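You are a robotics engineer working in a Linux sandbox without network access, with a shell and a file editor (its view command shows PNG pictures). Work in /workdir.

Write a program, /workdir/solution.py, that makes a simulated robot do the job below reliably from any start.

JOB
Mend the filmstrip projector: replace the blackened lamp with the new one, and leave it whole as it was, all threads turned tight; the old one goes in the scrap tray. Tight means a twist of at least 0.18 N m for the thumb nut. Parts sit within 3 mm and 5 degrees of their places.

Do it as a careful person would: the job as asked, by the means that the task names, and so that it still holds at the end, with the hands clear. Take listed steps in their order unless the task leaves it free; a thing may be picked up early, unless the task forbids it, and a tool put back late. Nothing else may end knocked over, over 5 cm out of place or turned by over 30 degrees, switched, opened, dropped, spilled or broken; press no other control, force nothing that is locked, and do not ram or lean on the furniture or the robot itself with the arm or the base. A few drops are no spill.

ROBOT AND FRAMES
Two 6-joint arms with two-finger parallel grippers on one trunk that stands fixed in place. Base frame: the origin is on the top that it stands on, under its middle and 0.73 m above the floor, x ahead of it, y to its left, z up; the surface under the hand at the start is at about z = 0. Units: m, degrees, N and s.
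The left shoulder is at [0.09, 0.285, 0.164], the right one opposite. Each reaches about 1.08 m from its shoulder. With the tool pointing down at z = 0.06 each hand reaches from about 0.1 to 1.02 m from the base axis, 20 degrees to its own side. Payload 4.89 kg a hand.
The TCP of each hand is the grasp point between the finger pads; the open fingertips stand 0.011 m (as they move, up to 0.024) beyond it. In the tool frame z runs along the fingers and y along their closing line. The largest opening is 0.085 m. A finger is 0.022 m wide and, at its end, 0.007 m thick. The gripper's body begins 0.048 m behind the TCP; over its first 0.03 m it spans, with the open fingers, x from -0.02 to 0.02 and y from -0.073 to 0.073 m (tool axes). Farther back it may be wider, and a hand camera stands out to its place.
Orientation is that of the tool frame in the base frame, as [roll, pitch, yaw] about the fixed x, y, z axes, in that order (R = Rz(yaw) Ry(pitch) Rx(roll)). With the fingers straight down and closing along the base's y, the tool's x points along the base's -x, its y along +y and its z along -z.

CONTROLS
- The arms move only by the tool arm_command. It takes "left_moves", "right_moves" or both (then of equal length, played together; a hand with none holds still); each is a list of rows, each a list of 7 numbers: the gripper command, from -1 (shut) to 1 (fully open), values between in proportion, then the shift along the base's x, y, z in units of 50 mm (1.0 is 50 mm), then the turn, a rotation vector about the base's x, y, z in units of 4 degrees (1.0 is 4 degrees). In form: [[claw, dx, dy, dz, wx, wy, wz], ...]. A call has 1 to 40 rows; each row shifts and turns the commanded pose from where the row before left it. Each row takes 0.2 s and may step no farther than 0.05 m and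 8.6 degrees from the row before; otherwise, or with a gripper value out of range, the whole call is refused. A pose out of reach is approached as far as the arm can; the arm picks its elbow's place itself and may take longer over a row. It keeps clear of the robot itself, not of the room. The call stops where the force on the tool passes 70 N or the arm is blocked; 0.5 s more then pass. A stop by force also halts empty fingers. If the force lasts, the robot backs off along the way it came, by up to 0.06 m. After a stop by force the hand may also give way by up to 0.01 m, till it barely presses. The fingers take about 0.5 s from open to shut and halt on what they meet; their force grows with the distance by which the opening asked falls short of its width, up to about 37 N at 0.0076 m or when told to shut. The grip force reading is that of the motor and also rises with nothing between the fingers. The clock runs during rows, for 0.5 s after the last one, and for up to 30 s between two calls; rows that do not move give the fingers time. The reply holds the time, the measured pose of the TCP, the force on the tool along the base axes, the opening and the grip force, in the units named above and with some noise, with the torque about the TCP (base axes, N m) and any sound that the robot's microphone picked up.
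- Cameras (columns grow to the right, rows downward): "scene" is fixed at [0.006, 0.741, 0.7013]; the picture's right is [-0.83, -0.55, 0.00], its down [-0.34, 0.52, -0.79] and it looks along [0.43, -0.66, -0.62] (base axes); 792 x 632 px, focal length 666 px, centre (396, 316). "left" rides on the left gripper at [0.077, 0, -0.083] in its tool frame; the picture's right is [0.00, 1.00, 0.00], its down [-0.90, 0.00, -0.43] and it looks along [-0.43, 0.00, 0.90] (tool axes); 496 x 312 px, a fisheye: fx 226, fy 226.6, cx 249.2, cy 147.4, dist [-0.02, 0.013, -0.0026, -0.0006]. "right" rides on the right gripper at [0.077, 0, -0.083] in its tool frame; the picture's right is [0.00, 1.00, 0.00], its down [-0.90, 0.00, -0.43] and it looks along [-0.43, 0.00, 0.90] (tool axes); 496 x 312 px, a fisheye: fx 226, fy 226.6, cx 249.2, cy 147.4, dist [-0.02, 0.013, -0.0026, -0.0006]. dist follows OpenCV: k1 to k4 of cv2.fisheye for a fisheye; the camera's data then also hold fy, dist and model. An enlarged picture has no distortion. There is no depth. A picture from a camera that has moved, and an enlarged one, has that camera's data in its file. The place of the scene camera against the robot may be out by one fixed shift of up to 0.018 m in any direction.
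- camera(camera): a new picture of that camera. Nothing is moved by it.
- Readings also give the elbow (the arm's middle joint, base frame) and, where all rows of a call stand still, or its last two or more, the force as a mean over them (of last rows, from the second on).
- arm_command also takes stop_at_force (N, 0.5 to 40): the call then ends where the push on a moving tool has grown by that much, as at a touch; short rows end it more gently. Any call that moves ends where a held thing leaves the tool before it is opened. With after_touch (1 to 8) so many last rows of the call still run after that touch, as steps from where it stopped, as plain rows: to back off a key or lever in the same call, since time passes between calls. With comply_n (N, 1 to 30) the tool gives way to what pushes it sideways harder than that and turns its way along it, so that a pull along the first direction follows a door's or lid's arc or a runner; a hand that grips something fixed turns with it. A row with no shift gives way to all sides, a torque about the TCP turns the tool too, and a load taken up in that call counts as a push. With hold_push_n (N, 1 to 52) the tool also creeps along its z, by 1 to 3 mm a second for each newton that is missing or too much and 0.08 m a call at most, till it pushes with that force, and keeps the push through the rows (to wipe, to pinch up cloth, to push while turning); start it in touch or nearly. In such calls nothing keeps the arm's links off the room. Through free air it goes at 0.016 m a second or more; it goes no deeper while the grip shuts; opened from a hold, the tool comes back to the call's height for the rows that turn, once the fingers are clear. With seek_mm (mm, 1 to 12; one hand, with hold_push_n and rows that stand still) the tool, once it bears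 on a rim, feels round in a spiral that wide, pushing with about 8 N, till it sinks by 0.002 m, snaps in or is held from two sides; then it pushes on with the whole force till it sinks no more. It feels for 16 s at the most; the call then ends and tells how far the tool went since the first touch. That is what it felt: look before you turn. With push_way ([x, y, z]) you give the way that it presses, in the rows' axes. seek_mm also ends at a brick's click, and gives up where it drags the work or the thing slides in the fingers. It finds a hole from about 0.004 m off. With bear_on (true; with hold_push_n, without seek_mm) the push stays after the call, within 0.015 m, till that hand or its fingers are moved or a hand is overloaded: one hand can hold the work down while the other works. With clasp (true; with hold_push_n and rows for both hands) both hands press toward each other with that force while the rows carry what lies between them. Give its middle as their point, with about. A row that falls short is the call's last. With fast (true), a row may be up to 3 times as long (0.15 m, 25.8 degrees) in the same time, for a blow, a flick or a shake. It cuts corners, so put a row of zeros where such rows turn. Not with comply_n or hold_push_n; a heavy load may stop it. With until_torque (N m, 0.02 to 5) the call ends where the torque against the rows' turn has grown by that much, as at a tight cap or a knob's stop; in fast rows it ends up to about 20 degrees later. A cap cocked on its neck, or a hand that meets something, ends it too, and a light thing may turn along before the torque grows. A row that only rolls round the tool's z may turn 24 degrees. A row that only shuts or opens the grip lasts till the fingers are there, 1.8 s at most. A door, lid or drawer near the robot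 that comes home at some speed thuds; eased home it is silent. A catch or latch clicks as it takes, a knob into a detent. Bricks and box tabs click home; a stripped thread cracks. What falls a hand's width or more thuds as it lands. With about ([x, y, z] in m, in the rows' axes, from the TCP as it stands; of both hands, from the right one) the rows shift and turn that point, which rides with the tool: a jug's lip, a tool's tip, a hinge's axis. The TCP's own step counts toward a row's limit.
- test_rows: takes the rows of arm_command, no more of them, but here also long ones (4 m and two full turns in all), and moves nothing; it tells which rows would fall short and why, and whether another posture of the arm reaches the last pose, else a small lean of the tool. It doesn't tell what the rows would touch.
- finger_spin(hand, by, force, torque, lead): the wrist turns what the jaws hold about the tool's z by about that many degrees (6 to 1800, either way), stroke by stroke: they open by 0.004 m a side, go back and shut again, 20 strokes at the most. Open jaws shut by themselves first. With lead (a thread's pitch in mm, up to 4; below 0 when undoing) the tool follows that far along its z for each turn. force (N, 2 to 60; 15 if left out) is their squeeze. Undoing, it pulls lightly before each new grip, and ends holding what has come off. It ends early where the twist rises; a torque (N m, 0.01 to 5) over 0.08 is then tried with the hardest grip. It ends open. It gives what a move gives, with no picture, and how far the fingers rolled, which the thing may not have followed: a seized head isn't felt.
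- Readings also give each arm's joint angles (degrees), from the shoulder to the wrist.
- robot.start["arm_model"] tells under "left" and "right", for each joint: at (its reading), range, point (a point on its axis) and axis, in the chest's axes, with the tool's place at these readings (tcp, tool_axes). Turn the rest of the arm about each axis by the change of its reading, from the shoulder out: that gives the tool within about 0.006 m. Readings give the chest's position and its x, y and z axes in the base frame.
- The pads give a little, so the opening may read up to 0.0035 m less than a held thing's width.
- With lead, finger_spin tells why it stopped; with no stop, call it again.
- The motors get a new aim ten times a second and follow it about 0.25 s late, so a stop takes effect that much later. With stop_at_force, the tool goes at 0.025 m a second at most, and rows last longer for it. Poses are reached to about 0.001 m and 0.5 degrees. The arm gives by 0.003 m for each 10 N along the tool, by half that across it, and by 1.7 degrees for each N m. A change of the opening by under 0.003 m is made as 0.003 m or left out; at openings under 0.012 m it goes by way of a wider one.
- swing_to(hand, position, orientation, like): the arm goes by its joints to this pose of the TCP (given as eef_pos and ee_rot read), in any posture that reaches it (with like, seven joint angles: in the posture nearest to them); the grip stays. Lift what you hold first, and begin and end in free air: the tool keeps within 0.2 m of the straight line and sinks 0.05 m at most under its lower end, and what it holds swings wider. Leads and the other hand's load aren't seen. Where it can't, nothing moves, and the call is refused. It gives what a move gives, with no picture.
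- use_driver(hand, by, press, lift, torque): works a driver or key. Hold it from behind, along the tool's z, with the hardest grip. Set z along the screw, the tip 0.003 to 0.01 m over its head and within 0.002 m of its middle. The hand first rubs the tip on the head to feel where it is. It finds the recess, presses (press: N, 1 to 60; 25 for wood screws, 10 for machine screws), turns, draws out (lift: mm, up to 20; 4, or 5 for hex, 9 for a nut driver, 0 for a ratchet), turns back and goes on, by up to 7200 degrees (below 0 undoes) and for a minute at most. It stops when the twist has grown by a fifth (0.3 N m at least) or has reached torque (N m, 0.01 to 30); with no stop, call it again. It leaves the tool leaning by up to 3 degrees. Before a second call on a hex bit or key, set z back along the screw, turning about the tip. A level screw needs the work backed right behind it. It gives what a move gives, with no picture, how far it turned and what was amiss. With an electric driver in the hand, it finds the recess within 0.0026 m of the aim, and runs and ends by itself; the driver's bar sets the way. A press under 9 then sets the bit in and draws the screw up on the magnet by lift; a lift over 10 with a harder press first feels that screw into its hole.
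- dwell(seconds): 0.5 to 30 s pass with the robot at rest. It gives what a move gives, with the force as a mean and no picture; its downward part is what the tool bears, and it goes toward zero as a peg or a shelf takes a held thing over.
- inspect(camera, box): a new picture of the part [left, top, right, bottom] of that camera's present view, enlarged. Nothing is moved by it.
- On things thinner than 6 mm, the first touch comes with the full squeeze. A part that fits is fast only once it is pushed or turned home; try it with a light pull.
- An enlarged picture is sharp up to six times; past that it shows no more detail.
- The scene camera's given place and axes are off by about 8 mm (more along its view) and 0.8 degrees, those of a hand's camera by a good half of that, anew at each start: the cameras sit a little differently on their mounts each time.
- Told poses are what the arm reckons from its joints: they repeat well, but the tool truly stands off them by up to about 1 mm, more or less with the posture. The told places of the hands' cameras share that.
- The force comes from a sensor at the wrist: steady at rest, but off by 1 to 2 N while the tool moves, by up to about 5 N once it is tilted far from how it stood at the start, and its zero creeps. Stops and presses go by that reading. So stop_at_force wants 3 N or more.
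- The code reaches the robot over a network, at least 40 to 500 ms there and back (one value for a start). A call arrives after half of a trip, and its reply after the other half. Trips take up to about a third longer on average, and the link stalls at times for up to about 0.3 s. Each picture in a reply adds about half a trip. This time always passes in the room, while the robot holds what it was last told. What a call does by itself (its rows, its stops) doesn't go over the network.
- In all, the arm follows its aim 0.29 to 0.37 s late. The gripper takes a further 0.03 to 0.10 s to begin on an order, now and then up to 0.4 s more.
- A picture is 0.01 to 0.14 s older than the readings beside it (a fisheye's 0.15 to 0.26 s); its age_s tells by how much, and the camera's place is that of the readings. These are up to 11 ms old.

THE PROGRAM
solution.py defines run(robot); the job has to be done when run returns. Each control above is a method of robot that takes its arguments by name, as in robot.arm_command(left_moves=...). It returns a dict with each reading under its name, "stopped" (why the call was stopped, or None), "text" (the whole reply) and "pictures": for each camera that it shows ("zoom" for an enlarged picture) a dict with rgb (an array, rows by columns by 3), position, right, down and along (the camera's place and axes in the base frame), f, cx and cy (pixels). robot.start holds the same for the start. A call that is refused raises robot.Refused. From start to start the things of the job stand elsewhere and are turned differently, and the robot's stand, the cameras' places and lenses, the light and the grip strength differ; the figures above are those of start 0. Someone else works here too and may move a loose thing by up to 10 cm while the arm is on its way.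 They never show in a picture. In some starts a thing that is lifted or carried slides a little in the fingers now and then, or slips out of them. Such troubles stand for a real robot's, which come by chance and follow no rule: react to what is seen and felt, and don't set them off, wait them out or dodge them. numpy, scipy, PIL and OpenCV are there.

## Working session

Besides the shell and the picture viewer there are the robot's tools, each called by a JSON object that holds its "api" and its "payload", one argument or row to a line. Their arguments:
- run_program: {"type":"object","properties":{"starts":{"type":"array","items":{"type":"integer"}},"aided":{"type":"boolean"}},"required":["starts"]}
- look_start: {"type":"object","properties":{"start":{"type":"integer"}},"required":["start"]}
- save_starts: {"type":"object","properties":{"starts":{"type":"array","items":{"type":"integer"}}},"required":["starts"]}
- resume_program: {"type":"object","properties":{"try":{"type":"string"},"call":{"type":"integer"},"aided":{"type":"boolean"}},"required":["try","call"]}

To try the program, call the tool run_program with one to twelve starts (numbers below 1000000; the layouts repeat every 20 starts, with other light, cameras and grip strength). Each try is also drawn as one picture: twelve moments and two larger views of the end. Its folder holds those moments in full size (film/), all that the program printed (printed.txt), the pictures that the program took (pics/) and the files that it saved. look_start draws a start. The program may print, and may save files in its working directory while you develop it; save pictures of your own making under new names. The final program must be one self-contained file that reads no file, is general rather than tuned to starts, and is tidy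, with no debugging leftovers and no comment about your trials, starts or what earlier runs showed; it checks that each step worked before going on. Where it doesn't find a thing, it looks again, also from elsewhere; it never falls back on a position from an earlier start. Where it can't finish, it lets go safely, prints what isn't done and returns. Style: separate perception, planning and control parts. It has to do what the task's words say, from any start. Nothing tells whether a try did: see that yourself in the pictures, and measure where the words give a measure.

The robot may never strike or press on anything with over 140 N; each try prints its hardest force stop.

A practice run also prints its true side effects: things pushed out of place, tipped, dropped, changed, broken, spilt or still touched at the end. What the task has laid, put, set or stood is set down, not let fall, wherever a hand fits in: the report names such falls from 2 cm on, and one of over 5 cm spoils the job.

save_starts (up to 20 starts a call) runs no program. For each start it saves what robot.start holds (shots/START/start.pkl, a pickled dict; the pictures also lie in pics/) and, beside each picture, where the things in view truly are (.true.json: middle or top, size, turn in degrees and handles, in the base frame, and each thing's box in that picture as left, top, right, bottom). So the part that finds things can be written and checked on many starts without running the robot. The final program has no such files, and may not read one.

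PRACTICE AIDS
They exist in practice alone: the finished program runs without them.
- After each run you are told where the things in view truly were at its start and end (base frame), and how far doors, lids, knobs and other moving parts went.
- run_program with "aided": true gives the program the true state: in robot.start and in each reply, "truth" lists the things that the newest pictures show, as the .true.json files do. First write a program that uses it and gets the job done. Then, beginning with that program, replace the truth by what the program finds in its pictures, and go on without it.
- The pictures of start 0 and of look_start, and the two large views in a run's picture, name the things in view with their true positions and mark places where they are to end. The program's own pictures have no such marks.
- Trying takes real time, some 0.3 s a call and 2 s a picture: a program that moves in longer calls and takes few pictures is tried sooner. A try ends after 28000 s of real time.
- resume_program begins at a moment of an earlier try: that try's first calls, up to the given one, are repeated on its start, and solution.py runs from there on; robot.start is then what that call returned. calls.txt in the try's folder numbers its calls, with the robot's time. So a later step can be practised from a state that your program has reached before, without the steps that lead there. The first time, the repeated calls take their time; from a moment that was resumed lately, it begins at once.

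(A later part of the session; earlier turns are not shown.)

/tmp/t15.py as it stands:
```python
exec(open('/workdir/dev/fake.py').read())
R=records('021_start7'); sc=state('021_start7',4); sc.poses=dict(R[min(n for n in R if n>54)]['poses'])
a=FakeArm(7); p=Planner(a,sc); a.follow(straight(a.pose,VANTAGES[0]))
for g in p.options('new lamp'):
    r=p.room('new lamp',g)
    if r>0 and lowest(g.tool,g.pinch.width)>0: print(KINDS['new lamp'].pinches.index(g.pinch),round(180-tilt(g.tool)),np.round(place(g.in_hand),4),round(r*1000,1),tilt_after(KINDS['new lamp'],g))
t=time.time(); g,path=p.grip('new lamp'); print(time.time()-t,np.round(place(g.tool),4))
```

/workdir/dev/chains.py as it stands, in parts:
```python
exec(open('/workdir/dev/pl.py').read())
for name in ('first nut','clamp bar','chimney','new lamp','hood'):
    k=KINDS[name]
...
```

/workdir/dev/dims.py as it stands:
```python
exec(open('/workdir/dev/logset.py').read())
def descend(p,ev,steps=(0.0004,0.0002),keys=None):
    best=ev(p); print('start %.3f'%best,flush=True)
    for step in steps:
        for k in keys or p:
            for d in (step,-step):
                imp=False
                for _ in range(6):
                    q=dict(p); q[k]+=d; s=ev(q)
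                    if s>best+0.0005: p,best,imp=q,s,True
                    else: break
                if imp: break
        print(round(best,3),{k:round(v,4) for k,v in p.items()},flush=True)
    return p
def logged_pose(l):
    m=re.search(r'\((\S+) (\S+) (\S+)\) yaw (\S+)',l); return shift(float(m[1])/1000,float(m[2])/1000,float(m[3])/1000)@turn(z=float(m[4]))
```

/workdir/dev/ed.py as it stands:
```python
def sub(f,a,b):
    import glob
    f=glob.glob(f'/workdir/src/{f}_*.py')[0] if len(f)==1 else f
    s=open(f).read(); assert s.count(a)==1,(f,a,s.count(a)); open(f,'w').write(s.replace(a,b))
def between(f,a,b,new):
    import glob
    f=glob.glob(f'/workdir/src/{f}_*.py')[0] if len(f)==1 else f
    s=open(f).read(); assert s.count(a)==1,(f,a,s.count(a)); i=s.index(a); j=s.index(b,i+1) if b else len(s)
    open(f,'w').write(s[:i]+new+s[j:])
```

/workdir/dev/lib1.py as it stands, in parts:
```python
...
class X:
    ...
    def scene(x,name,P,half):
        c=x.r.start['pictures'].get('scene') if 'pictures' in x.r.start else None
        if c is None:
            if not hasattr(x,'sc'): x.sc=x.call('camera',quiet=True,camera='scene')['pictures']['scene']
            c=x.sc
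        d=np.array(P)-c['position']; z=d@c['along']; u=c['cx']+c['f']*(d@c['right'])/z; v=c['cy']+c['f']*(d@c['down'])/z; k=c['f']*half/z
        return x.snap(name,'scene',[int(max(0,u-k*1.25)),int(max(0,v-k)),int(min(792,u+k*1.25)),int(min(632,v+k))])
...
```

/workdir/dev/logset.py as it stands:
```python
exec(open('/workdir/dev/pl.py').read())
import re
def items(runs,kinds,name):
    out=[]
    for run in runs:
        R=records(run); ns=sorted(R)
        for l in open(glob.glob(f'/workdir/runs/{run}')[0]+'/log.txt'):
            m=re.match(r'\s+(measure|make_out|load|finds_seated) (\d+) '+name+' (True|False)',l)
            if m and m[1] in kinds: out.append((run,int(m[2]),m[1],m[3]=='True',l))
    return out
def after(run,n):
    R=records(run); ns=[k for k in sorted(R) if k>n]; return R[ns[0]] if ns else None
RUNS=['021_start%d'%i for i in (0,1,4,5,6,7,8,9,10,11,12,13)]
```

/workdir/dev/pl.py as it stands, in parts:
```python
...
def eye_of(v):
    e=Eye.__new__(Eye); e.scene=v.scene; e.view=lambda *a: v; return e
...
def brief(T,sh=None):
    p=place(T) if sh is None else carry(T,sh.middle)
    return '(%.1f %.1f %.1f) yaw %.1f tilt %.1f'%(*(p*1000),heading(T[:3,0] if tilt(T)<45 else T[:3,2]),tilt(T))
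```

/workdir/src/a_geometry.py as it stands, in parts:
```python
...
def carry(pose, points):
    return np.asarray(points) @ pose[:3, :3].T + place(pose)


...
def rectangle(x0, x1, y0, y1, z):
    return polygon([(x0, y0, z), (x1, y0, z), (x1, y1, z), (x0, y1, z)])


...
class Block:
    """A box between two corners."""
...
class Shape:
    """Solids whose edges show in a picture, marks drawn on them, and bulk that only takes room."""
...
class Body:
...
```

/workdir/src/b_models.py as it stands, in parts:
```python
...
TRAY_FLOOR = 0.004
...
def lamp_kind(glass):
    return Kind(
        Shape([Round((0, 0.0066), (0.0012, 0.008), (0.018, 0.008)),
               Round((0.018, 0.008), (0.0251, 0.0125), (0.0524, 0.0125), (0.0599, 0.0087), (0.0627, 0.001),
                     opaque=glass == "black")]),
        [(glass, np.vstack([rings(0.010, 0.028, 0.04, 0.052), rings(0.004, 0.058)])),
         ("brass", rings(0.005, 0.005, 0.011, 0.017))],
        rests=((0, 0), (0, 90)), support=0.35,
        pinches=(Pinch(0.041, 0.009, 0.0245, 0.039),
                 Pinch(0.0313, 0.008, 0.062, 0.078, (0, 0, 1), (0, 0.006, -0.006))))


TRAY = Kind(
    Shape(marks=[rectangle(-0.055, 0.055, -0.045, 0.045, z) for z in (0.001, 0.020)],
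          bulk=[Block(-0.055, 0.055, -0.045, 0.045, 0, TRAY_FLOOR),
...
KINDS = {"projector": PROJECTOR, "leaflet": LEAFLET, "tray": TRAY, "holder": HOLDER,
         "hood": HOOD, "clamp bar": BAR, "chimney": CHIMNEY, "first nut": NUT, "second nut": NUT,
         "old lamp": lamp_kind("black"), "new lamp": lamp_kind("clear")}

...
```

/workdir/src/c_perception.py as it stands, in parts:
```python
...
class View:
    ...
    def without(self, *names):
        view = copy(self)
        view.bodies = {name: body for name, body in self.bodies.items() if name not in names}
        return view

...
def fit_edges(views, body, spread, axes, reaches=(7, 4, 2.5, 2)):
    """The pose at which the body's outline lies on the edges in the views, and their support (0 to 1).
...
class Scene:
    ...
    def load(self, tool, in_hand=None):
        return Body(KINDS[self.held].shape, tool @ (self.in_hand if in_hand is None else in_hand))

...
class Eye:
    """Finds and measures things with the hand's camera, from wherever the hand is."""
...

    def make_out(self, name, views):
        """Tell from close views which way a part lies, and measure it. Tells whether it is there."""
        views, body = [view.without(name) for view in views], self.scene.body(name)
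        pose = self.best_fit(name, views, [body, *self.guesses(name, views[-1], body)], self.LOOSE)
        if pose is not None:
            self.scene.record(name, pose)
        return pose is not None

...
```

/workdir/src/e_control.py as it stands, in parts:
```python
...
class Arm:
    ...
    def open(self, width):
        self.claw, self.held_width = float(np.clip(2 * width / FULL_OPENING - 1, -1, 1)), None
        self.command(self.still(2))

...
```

View /workdir/pics/a.png

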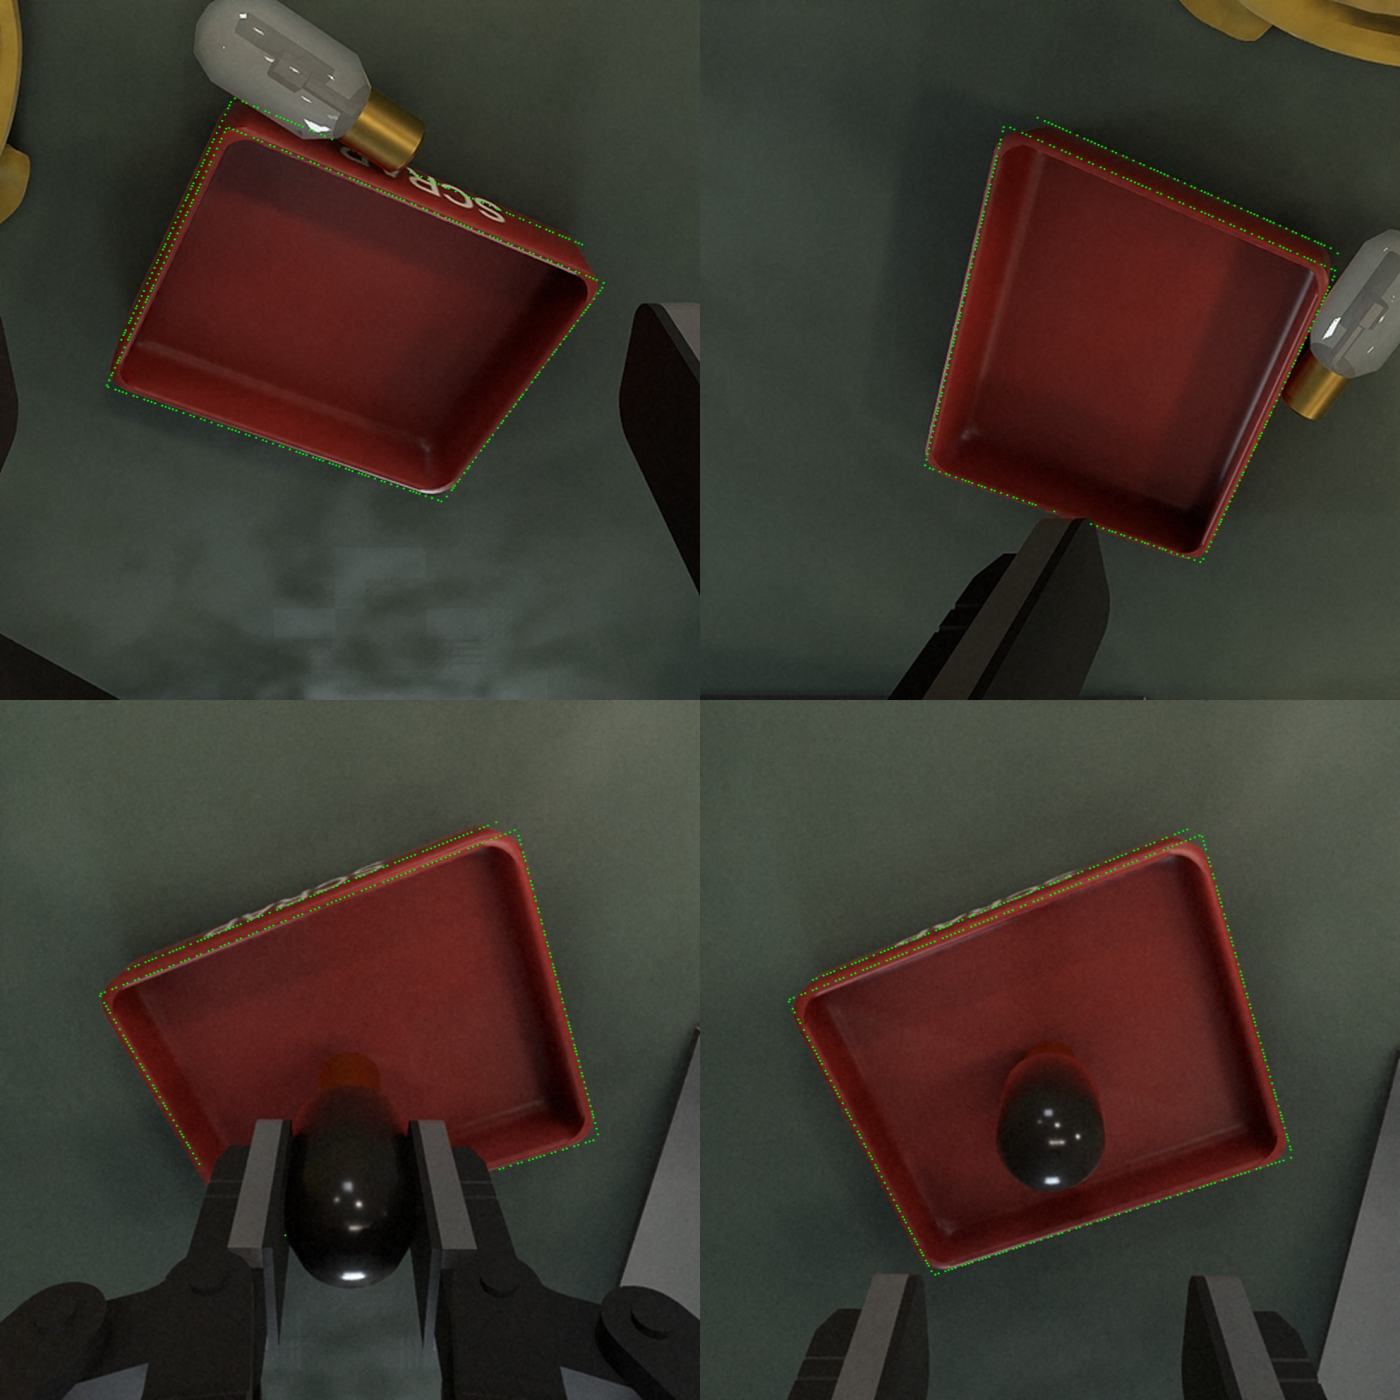

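```bash
cd /workdir && cat > /tmp/t17.py <<'E'
exec(open('/workdir/dev/dims.py').read())
name='tray'; S=[]
for run,n,k,ok,l in items(RUNS,('measure',),name):
    if ok: T=logged_pose(l); T[2,3]=0; S.append((load(run,n).without(name),T))
print(len(S))
def shape(p):
    X,Y=p['X'],p['Y']
    return Shape(marks=[rectangle(-X,X,-Y,Y,z) for z in (p['zb'],p['zt'])]+[rectangle(-X+p['w'],X-p['w'],-Y+p['w'],Y-p['w'],p['zt'])],
          bulk=[Block(-X,X,-Y,Y,0,TRAY_FLOOR),*(Block(x-0.002,x+0.002,-Y,Y,0,p['zt']) for x in (-X+.002,X-.002)),*(Block(-X,X,y-0.002,y+0.002,0,p['zt']) for y in (-Y+.002,Y-.002))])
def fits(p):
    sh=shape(p); return [fit_edges([v],Body(sh,T),Eye.FLAT,I4,reaches=(7,4,2.5,2)) for v,T in S]
def rep(p):
    e=[np.r_[1000*(carry(P,(0,0,0.011))-[t for t in v.r['truth'] if 'tray' in t['name'] and 'centre' in t][0]['centre']),s] for (v,T),(P,s) in zip(S,fits(p))]
    print(np.mean(e,0),np.std(e,0),np.min(e,0)[3])
p=dict(X=.0548,Y=.0448,zb=.003,zt=.0215,w=.003); rep(p)
p=descend(p,lambda p:np.mean([s for _,s in fits(p)]),steps=(.0008,.0004,.0002)); rep(p)
E
OMP_NUM_THREADS=1 timeout 500 python /tmp/t17.py
```

```text
19
[ 1.1483 -0.1426  0.2107  0.4889] [1.1174 1.1218 0.1956 0.0891] 0.3487262860133933
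start 0.489
0.57 {'X': 0.0556, 'Y': 0.0456, 'zb': 0.0046, 'zt': 0.0207, 'w': 0.003}
0.599 {'X': 0.0556, 'Y': 0.0456, 'zb': 0.0046, 'zt': 0.0203, 'w': 0.0026}
0.622 {'X': 0.0556, 'Y': 0.0454, 'zb': 0.0042, 'zt': 0.0203, 'w': 0.0026}
[ 1.5768  0.0126 -0.0707  0.6224] [1.0631 0.8996 0.2323 0.0691] 0.4333018094299955
```

```bash
cd /workdir && python - <<'E'
exec(open('dev/ed.py').read())
sub('b','''    Shape(marks=[rectangle(-0.055, 0.055, -0.045, 0.045, z) for z in (0.001, 0.020)],''','''    Shape(marks=[*(rectangle(-0.0555, 0.0555, -0.0454, 0.0454, z) for z in (0.0042, 0.0203)),
                 rectangle(-0.053, 0.053, -0.0428, 0.0428, 0.0203)],''')
sub('b','(0, 0.006, -0.006))','(0, 0.005, -0.005, 0.008, -0.008))')
E
python /tmp/t15.py; grep -h -A1 "" /dev/null; for s in 0 1 4 5 9 10 11 12 13; do echo -n "$s: "; awk '/== 10 /,/== 11 /' runs/021_start$s/log.txt | grep " arm " | sed -E 's/.* F \[[^,]*, [^,]*, ([-0-9.]*)\].*/\1/' | sort -n | head -1; done; grep -h "snap" runs/021_start*/log.txt | sed -E 's/.* F (\[[^]]*\]).*hold_push_n.: ([0-9]*).*/\1 \2/'
```

```text
1 58 [-0.0042 -0.0313  0.0143] 0.8 90.0
1 50 [-0.0006 -0.0313  0.0185] 3.7 90.0
1 58 [-0.0016 -0.0313  0.0185] 5.1 90.0
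1 0 [-0.008   0.0313  0.0106] 2.2 90.0
1 20 [-0.0092  0.0313  0.0107] 0.4 90.0
1 20 [-0.0058  0.0313  0.0162] 1.2 90.0
1 32 [-0.0041  0.0313  0.0186] 2.0 90.0
1 0 [ 0.008  -0.0313  0.0106] 2.2 90.0
1 20 [ 0.0058 -0.0313  0.0162] 1.2 90.0
1 20 [ 0.0092 -0.0313  0.0107] 0.5 90.0
1 50 [ 0.0013 -0.0313  0.0208] 5.9 90.0
1 58 [-0.     -0.0313  0.0211] 7.6 90.0
0.6368117332458496 [ 0.3617 -0.2076  0.0226]
0: -12.4
1: -12.3
4: -5.4
5: 9: -6.4
10: -4.2
11: -18.9
12: -14.8
13: -15.1
[-8.0, 1.7, 22.7] 22
[-4.7, 3.0, 23.8] 22
208 arm 683.8 l [0.3305, 0.1206, 0.0988] [-179.5, 0.0, -179.9] F [0.7, -2.9, -4.2] w 0.0248  heard: snap
[-6.5, -0.1, 23.4] 22
[-4.4, 2.2, 20.1] 22
[-7.0, -2.0, 21.9] 22
[-2.7, 0.3, 22.5] 22
[-4.5, 3.2, 19.3] 22
```

```bash
cd /workdir && cat > /tmp/t18.py <<'E'
exec(open('/workdir/dev/dims.py').read())
for name in ('clamp bar','first nut','second nut','chimney','hood','old lamp'):
  for run in RUNS:
    prev=None
    for r,n,k,ok,l in items([run],('make_out',),name):
        v=load(run,n); e=eye_of(v); views=[v] if prev is None or n-prev.n>8 else [prev,v]
        ok2=e.make_out(name,views); T=e.scene.poses[name]; sh=KINDS[name].shape
        print(run[4:],n,name,len(views),ok2,brief(T,sh),'low %.1f'%(1000*carry(T,sh.points)[:,2].min()),'| was',re.sub(r'.*(True|False) ','',l.strip())[:150].replace(', ',','))
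        prev=v if len(views)==1 else None
E
python /tmp/t18.py | cut -c1-230
```

```text
start0 381 clamp bar 1 True (297.3 298.8 7.2) yaw 1.8 tilt 1.8 low -2.1 | was [(3,0.72),(3,0.72),(103,0.39),(173,0.69)] ('(298.0 299.0 -3.1) yaw 1.8 tilt 3.2','ERR [ 0.6  0.8 -4.1] true yaw -88.0 tilt 0') 0.2s
start0 384 clamp bar 2 True (297.1 299.3 8.1) yaw 1.8 tilt 2.6 low -0.8 | was [(1,0.58),(2,0.59),(108,0.16),(171,0.29)] ('(297.6 299.1 -1.2) yaw 1.6 tilt 1.7','ERR [ 0.5  0.9 -2.2] true yaw -88.0 tilt 0') 0.2s
start1 305 clamp bar 1 True (99.4 198.0 -7.3) yaw 4.6 tilt 175.9 low -17.2 | was [(176,0.84),(3,0.72),(104,0.33),(176,0.84)] ('(98.7 198.0 0.1) yaw 19.1 tilt 176.3','ERR [  1.2   0.2 -16.9] true yaw -87.0 tilt 0') 0.2s
start1 308 clamp bar 2 True (97.8 198.5 8.2) yaw 1.9 tilt 3.7 low -0.6 | was [(166,0.6),(2,0.65),(172,0.3),(104,0.24)] ('(97.8 197.9 -0.1) yaw 2.0 tilt 2.0','ERR [-0.2  0.2 -1.1] true yaw -87.0 tilt 0') 0.2s
start4 461 second nut 1 True (469.2 198.5 7.5) yaw 0.0 tilt 0.5 low 0.5 | was [(0,0.75),(0,0.75),(87,0.19),(179,0.44)] ('(469.3 198.4 0.5) yaw 0.0 tilt 0.5','ERR [-0.8  0.5  0.5] true yaw -19.0 tilt 0') 0.2s
start4 464 second nut 2 True (469.2 198.4 7.5) yaw -1.6 tilt 0.6 low 0.4 | was [(0,0.71),(1,0.73),(90,0.11),(179,0.43)] ('(469.2 198.5 0.5) yaw -1.6 tilt 0.6','ERR [-0.8  0.4  0.5] true yaw -19.0 tilt 0') 0.2s
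```

```bash
cd /workdir && wc -l src/*.py && cat src/a_geometry.py src/b_models.py
```

```text
  195 src/a_geometry.py
  194 src/b_models.py
  466 src/c_perception.py
  285 src/d_planning.py
  136 src/e_control.py
  452 src/f_job.py
 1728 total
"""Replace the blackened lamp of a filmstrip projector with the new one.

The left arm does the work and looks with its own camera. Lengths are in metres, angles in
degrees, and poses are 4 x 4 matrices in the base frame unless a name says otherwise.
"""
import itertools
from copy import copy
from dataclasses import dataclass
from functools import lru_cache, partial

import cv2
import numpy as np
from numpy.linalg import inv, norm
from scipy import ndimage
from scipy.optimize import least_squares
from scipy.spatial.transform import Rotation


class Failure(Exception):
    """A step did not work."""


# ==================================================================================================
# Geometry
# ==================================================================================================

def turn(x=0.0, y=0.0, z=0.0):
    """The pose that turns by a rotation vector."""
    pose = np.eye(4)
    pose[:3, :3] = cv2.Rodrigues(np.radians([x, y, z], dtype=float))[0]
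    return pose


def shift(x=0.0, y=0.0, z=0.0):
    pose = np.eye(4)
    pose[:3, 3] = x, y, z
    return pose


def place(pose):
    return pose[:3, 3]


def carry(pose, points):
    return np.asarray(points) @ pose[:3, :3].T + place(pose)


def turned(pose, rotation):
    """The pose turned about its own origin by a rotation given in the outer frame."""
    return shift(*place(pose)) @ rotation @ shift(*-place(pose)) @ pose


def rotation_between(start, end):
    return Rotation.from_matrix(end[:3, :3] @ start[:3, :3].T).as_rotvec(degrees=True)


def swing(start, end):
    """The rotation vector that takes one unit vector to another by the shortest way."""
    axis = np.cross(start, end)
    return axis / max(norm(axis), 1e-12) * np.degrees(np.arctan2(norm(axis), np.dot(start, end)))


def unit(vectors):
    return vectors / np.maximum(norm(vectors, axis=-1, keepdims=True), 1e-12)


def heading(vector):
    return np.degrees(np.arctan2(vector[1], vector[0]))


def tilt(pose):
    return np.degrees(np.arccos(np.clip(pose[2, 2], -1, 1)))


def grid(xs, ys, z=0.0):
    x, y = np.meshgrid(xs, ys, indexing="ij")
    return np.stack([x, y, np.full_like(x, z)], -1)


def line(start, end, step=0.001):
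    """Points along a straight edge, each with the edge's direction."""
    start, end = np.asarray(start, float), np.asarray(end, float)
    count = int(np.clip(norm(end - start) / step, 2, 100))
    points = start + np.outer((np.arange(count) + 0.5) / count, end - start)
    return np.c_[points, np.tile(unit(end - start), (count, 1))]


def polygon(corners):
    return np.vstack([line(a, b) for a, b in zip(corners, np.roll(corners, -1, 0))])


def rectangle(x0, x1, y0, y1, z):
    return polygon([(x0, y0, z), (x1, y0, z), (x1, y1, z), (x0, y1, z)])


def circle(radius, z, x=0.0, y=0.0):
    angle = np.linspace(0, 2 * np.pi, int(max(24, 6000 * radius)), endpoint=False)
    c, s = np.cos(angle), np.sin(angle)
    return np.c_[x + radius * c, y + radius * s, z + 0 * c, -s, c, 0 * c]


def moved(pose, samples):
    """Points with directions (n x 6) in the outer frame."""
    return np.c_[carry(pose, samples[:, :3]), samples[:, 3:] @ pose[:3, :3].T]


def outer_distance(gaps):
    return norm(np.maximum(gaps, 0), axis=-1) + np.minimum(gaps.max(-1), 0)


class Block:
    """A box between two corners."""

    def __init__(self, x0, x1, y0, y1, z0, z1, opaque=True):
        self.opaque = opaque
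        self.low, self.high = np.array([x0, y0, z0]), np.array([x1, y1, z1])
        uprights = [line((x, y, z0), (x, y, z1)) for x in (x0, x1) for y in (y0, y1)]
        self.edges = np.vstack([rectangle(x0, x1, y0, y1, z) for z in (z0, z1)] + uprights)
        self.skin = np.empty((0, 6))
        self.points = np.vstack([self.edges[::7, :3], *itertools.product((x0, x1), (y0, y1), (z0, z1))])

    def distance(self, points):
        return outer_distance(np.maximum(self.low - points, points - self.high))


class Round:
    """A body of revolution about an upright axis, from pairs of height and radius."""

    def __init__(self, *profile, x=0.0, y=0.0, opaque=True):
        self.opaque = opaque
        self.heights, self.radii = np.array(profile, float).T
        self.axis = np.array([x, y])
        self.edges = np.vstack([circle(r, z, x, y) for z, r in (profile[0], profile[-1])])
        self.points = np.vstack([circle(r, z, x, y)[::6, :3] for z, r in profile])
        side = [line((r0, 0, z0), (r1, 0, z1)) for (z0, r0), (z1, r1) in zip(profile, profile[1:])]
        bends = [np.r_[r, 0, z, unit(before[-1, 3:] * (1 - share) + after[0, 3:] * share)]
                 for (z, r), before, after in zip(profile[1:], side, side[1:])
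                 for share in np.linspace(0, 1, 12)]
        side = np.vstack(side + bends)
        side[:, 3:] = np.cross([0, 1, 0], side[:, 3:])
        self.skin = np.vstack([moved(shift(x, y) @ turn(z=a), side) for a in range(0, 360, 5)])

    def distance(self, points):
        z = points[..., 2]
        out = norm(points[..., :2] - self.axis, axis=-1) - np.interp(z, self.heights, self.radii)
        along = np.maximum(self.heights[0] - z, z - self.heights[-1])
        return outer_distance(np.stack([out, along], -1))


class Shape:
    """Solids whose edges show in a picture, marks drawn on them, and bulk that only takes room."""

    def __init__(self, solids=(), marks=(), bulk=()):
        self.solids = [*solids, *bulk]
        self.edges = np.vstack([np.empty((0, 6)), *(solid.edges for solid in solids), *marks])
        self.skin = np.vstack([np.empty((0, 6)), *(solid.skin for solid in solids)])
        self.points = np.vstack([solid.points for solid in self.solids])
        self.middle = np.round((self.points.min(0) + self.points.max(0)) / 2, 3)
        self.radius = norm(self.points - self.middle, axis=1).max()

    def distance(self, points, opaque=False):
        return np.min([solid.distance(points) for solid in self.solids if solid.opaque or not opaque], axis=0)

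    def outline(self, eye):
        """Edges and rims as they run for an eye in the shape's frame, hidden ones included."""
        sight = unit(eye - self.skin[:, :3])
        rim = np.abs(np.sum(sight * self.skin[:, 3:], 1)) < 0.045
        rims = np.c_[self.skin[rim, :3], np.cross(sight[rim], self.skin[rim, 3:])]
        return np.vstack([self.edges, rims])


@dataclass
class Body:
    shape: Shape
    pose: np.ndarray

    @property
    def middle(self):
        return carry(self.pose, self.shape.middle)

    @property
    def points(self):
        return carry(self.pose, self.shape.points)

    def distance(self, points, opaque=False):
        return self.shape.distance(carry(inv(self.pose), points), opaque)

    def gap(self, other, enough=0.03):
        """The distance to another body; beyond `enough` it is only a lower bound."""
        bound = norm(self.middle - other.middle) - self.shape.radius - other.shape.radius
        if bound > enough:
            return bound
        return min(self.distance(other.points).min(), other.distance(self.points).min())


# ==================================================================================================
# Models of the hand and of the things
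# ==================================================================================================

FULL_OPENING = 0.085
PAD = 0.011
DOWN = turn(y=180)
CAMERA = Shape(bulk=[Block(0.050, 0.110, -0.028, 0.028, -0.135, -0.070),
                     Block(0.030, 0.080, -0.028, 0.028, -0.150, -0.110)])


def fingertip(opening):
    """How far the fingertips stand beyond the TCP."""
    return 0.0245 - 0.0135 * (opening / FULL_OPENING) ** 2.6


@lru_cache(maxsize=None)
def gripper(millimetres):
    """The gripper at an opening, in the tool frame."""
    tip, gap = fingertip(millimetres / 1000), millimetres / 2000
    links = [(PAD, 0.008, tip - 0.020, tip), (0.013, 0.015, tip - 0.042, tip - 0.020),
             (0.020, 0.032, -0.050, tip - 0.042)]
    fingers = [Block(-x, x, *sorted((side * gap, side * (gap + thick))), z0, z1)
               for x, thick, z0, z1 in links for side in (-1, 1)]
    return Shape(bulk=fingers + [Block(-0.020, 0.020, -0.073, 0.073, -0.085, -0.048),
                                 Block(-0.039, 0.039, -0.060, 0.060, -0.180, -0.085)])


def hand(tool, opening):
    return Body(gripper(round(opening * 1000)), tool)


# Each tint tests a pixel's redness, blueness and brightness: log ratios, relative to the table's.
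TINTS = {
    "table": lambda r, b, v: (r + b < 0.13) & (r > -0.2) & (r < 0.09) & (b > -0.13) & (b < 0.12),
    "blue": lambda r, b, v: (b > 0.13) & (b - r > 0.14),
    "red": lambda r, b, v: (r > 0.6) & (b > -0.3),
    "wood": lambda r, b, v: (r > 0.18) & (r < 0.5) & (b < -0.08) & (b > -0.42),
    "brass": lambda r, b, v: np.where(((b < -0.24) & (r > 0.08) & (r < 0.7)) | ((v > 0.45) & (b < 0.05)) | (v > 0.7),
                                      1.0, 0.5 * ((b < -0.05) & (r > 0.1) & (r < 0.7))),
    "clear": lambda r, b, v: (r + b > 0.075) & (r < 0.28) & (b > -0.04) & (b - r < 0.13) & (v > -0.8),
    "black": lambda r, b, v: (r + b > 0.11) & (r < 0.45) & (b > -0.1) & (b - r < 0.16) & (v < -0.1),
}


def patch(x0, x1, y0, y1, z, columns=4, rows=4):
    return grid(np.linspace(x0, x1, columns), np.linspace(y0, y1, rows), z).reshape(-1, 3)


def rings(radius, *heights, count=8):
    angle = np.linspace(0, 2 * np.pi, count, endpoint=False)
    return np.array([(radius * np.cos(a), radius * np.sin(a), z) for z in heights for a in angle])


def border(x0, x1, y0, y1, z, count=24):
    points = rectangle(x0, x1, y0, y1, z)[:, :3]
    return points[::len(points) // count]


@dataclass
class Pinch:
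    """A way to hold a part. The pads meet `height` up its axis and reach `depth` past that point."""
    height: float
    depth: float
    width: float
    opening: float
    way: tuple = None  # the closing line in the part's frame; None for any diameter
    asides: tuple = (0,)  # how far off the middle of the pads the part may be taken


@dataclass
class Kind:
    """A sort of thing. Its frame stands on the middle of its foot, with z up."""
    shape: Shape
    patches: list  # (tint, points) that tell it in a picture; "not " before a tint turns the test round
    period: float = 0  # the turn about z after which it looks the same; 0 if it is round
    rests: tuple = ((0, 0),)  # the turns about x and y in which it can lie
    topples: tuple = ()  # turns from which it falls by itself into a more upright rest
    pinches: tuple = ()  # the first is the one with which it goes on the projector
    support: float = 0.4  # the share of its outline that has to show as edges

    def resting(self, rest):
        """The pose in which it lies on the plane z = 0, its middle over the origin."""
        pose = turn(*rest) @ shift(*-self.shape.middle)
        return shift(z=-carry(pose, self.shape.points)[:, 2].min()) @ pose


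POST = 0.042
POST_TOP = 0.1505
TRAY_FLOOR = 0.004

# The projector's frame stands under the lamp, with x along the two posts and the lens toward -y.
PROJECTOR = Kind(
    Shape([Block(-0.0622, 0.0622, -0.155, 0.045, 0, 0.027),
           Block(-0.051, 0.051, -0.0255, 0.0255, 0.027, 0.0355),
           *(Round((0.036, 0.005), (0.112, 0.005), x=x) for x in (-POST, POST)),
           *(Round((0.112, 0.003), (0.1495, 0.003), (POST_TOP, 0.002), x=x) for x in (-POST, POST)),
           *(Round((0.027, 0.012), (0.0925, 0.012), x=x, y=-0.068) for x in (-0.046, 0.046)),
           *(Round((0.0925, 0.0073), (0.1015, 0.007), x=x, y=-0.068) for x in (-0.046, 0.046))],
          bulk=[Block(-0.031, 0.031, -0.072, -0.057, 0.028, 0.107),
                Block(-0.019, 0.019, -0.150, -0.030, 0.055, 0.094),
                Round((0.036, 0.018), (0.042, 0.018)), Round((0.042, 0.011), (0.052, 0.011))]),
    [("blue", np.vstack([patch(-0.056, -0.04, -0.148, -0.1, 0.028, 2), patch(0.04, 0.056, -0.148, -0.1, 0.028, 2),
                         patch(-0.056, 0.056, 0.038, 0.038, 0.028, 8, 1)])),
     ("blue", patch(-0.026, 0.026, -0.065, -0.065, 0.105, 6, 1)),
     ("not blue", patch(-0.012, 0.012, -0.145, -0.085, 0.08, 3)),
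     ("not blue", patch(-0.046, 0.046, -0.074, -0.062, 0.092, 2, 3)),
     ("not blue", border(-0.072, 0.072, -0.165, 0.055, 0.028))],
    period=360, support=0.25)

HOOD = Kind(
    Shape([Block(-0.055, 0.055, -0.029, 0.029, 0, 0.104)],
          [rectangle(x - 0.0015, x + 0.0015, -0.02, 0.02, 0.104) for x in 0.008 * np.arange(-2, 3)]),
    [("blue", border(-0.053, 0.053, -0.027, 0.027, 0.102)), ("blue", border(-0.053, 0.053, -0.027, 0.027, 0.002))],
    period=180, pinches=(Pinch(0.095, 0.010, 0.058, 0.080, (0, 1, 0)),))

# The bar's edges are rounded, so they show inside its bulk.
BAR = Kind(
    Shape([Block(-0.05, 0.05, -0.011, 0.011, 0.0014, 0.0034), Block(-0.0176, 0.0176, -0.007, 0.007, 0.0034, 0.0152)],
          [circle(0.004, z, x) for x in (-POST, POST) for z in (0.0014, 0.0034)],
          [Block(-0.05, 0.05, -0.011, 0.011, 0, 0.0034, opaque=False),
           Block(-0.0176, 0.0176, -0.0066, 0.0066, 0.0034, 0.0166, opaque=False)]),
    [("brass", np.vstack([border(-0.048, 0.048, -0.008, 0.008, 0.002), patch(-0.015, 0.015, -0.004, 0.004, 0.013, 4, 2)]))],
    period=180, rests=((0, 0), (107, 0), (180, 0)), topples=((35, 0), (135, 0)),
    pinches=(Pinch(0.012, 0.0055, 0.014, 0.034, (0, 1, 0)), Pinch(0.0185, 0.0055, 0.0356, 0.052, (1, 0, 0)),
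             Pinch(0.002, 0.0025, 0.022, 0.032, (0, 1, 0))))

CHIMNEY = Kind(
    Shape([Round((0, 0.022), (0.075, 0.022))], [circle(0.022, 0.058), circle(0.022, 0.008)]),
    [("black", np.vstack([rings(0.019, 0.061, 0.073), rings(0.008, 0.067)]))],
    rests=((0, 0), (0, 90), (0, 180)),
    pinches=(Pinch(0.068, 0.008, 0.044, 0.062), Pinch(0.0375, 0.012, 0.044, 0.062), Pinch(0.012, 0.008, 0.044, 0.062)))

NUT = Kind(
    Shape([Round((0.004, 0.0132), (0.014, 0.0132)), Round((0, 0.006), (0.004, 0.006))],
          [circle(0.0032, z) for z in (0, 0.014)]),
    [("brass", rings(0.011, 0.006, 0.013))],
    rests=((0, 0), (0, 90), (0, 180)), topples=((0, 15),), pinches=(Pinch(0.009, 0.006, 0.027, 0.045),))


def lamp_kind(glass):
    return Kind(
        Shape([Round((0, 0.0066), (0.0012, 0.008), (0.018, 0.008)),
               Round((0.018, 0.008), (0.0251, 0.0125), (0.0524, 0.0125), (0.0599, 0.0087), (0.0627, 0.001),
                     opaque=glass == "black")]),
        [(glass, np.vstack([rings(0.010, 0.028, 0.04, 0.052), rings(0.004, 0.058)])),
         ("brass", rings(0.005, 0.005, 0.011, 0.017))],
        rests=((0, 0), (0, 90)), support=0.35,
        pinches=(Pinch(0.041, 0.009, 0.0245, 0.039),
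                 Pinch(0.0313, 0.008, 0.062, 0.078, (0, 0, 1), (0, 0.005, -0.005, 0.008, -0.008))))


TRAY = Kind(
    Shape(marks=[*(rectangle(-0.0555, 0.0555, -0.0454, 0.0454, z) for z in (0.0042, 0.0203)),
                 rectangle(-0.053, 0.053, -0.0428, 0.0428, 0.0203)],
          bulk=[Block(-0.055, 0.055, -0.045, 0.045, 0, TRAY_FLOOR),
                *(Block(x - 0.002, x + 0.002, -0.045, 0.045, 0, 0.020) for x in (-0.053, 0.053)),
                *(Block(-0.055, 0.055, y - 0.002, y + 0.002, 0, 0.020) for y in (-0.043, 0.043))]),
    [("red", border(-0.051, 0.051, -0.041, 0.041, 0.018)), ("not red", border(-0.064, 0.064, -0.054, 0.054, 0.018))],
    period=180)

HOLDER = Kind(
    Shape([Block(-0.04, 0.04, -0.04, 0.04, 0, 0.010), Round((0.010, 0.013), (0.022, 0.013))]),
    [("wood", border(-0.037, 0.037, -0.037, 0.037, 0.010)), ("not wood", border(-0.047, 0.047, -0.047, 0.047, 0.005))],
    period=90)

LEAFLET = Kind(
    Shape([Block(0, 0.002, -0.21, 0.21, 0, 0.297)]),
    [("clear", np.array([(0, y, z) for y in np.linspace(-0.202, 0.202, 12) for z in (0.008, 0.11)])),
     ("table", patch(-0.012, -0.012, -0.2, 0.2, -0.006, 1, 12)),
     ("not clear", np.array([(0, y, z) for y in (-0.222, 0.222) for z in (0.01, 0.04, 0.07, 0.1)]))],
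    period=360, rests=((0, 26.8),))

KINDS = {"projector": PROJECTOR, "leaflet": LEAFLET, "tray": TRAY, "holder": HOLDER,
         "hood": HOOD, "clamp bar": BAR, "chimney": CHIMNEY, "first nut": NUT, "second nut": NUT,
         "old lamp": lamp_kind("black"), "new lamp": lamp_kind("clear")}


@dataclass
class Seat:
    """Where a part sits on the projector, and how high over that it first meets its guide."""
    pose: np.ndarray
    entry: float


SEATS = {"old lamp": Seat(shift(z=0.042), 0.010), "new lamp": Seat(shift(z=0.042), 0.010),
         "chimney": Seat(shift(z=0.036), 0.006), "clamp bar": Seat(shift(z=0.1115), 0.038),
         "hood": Seat(shift(z=0.030), 0.019),
         "first nut": Seat(shift(-POST, 0, 0.134), 0.016), "second nut": Seat(shift(POST, 0, 0.134), 0.016)}
NUTS = ("first nut", "second nut")
COVERS = ("chimney", "clamp bar", "hood")
SUPPORTS = ("projector", "hood", "tray", "holder")
```

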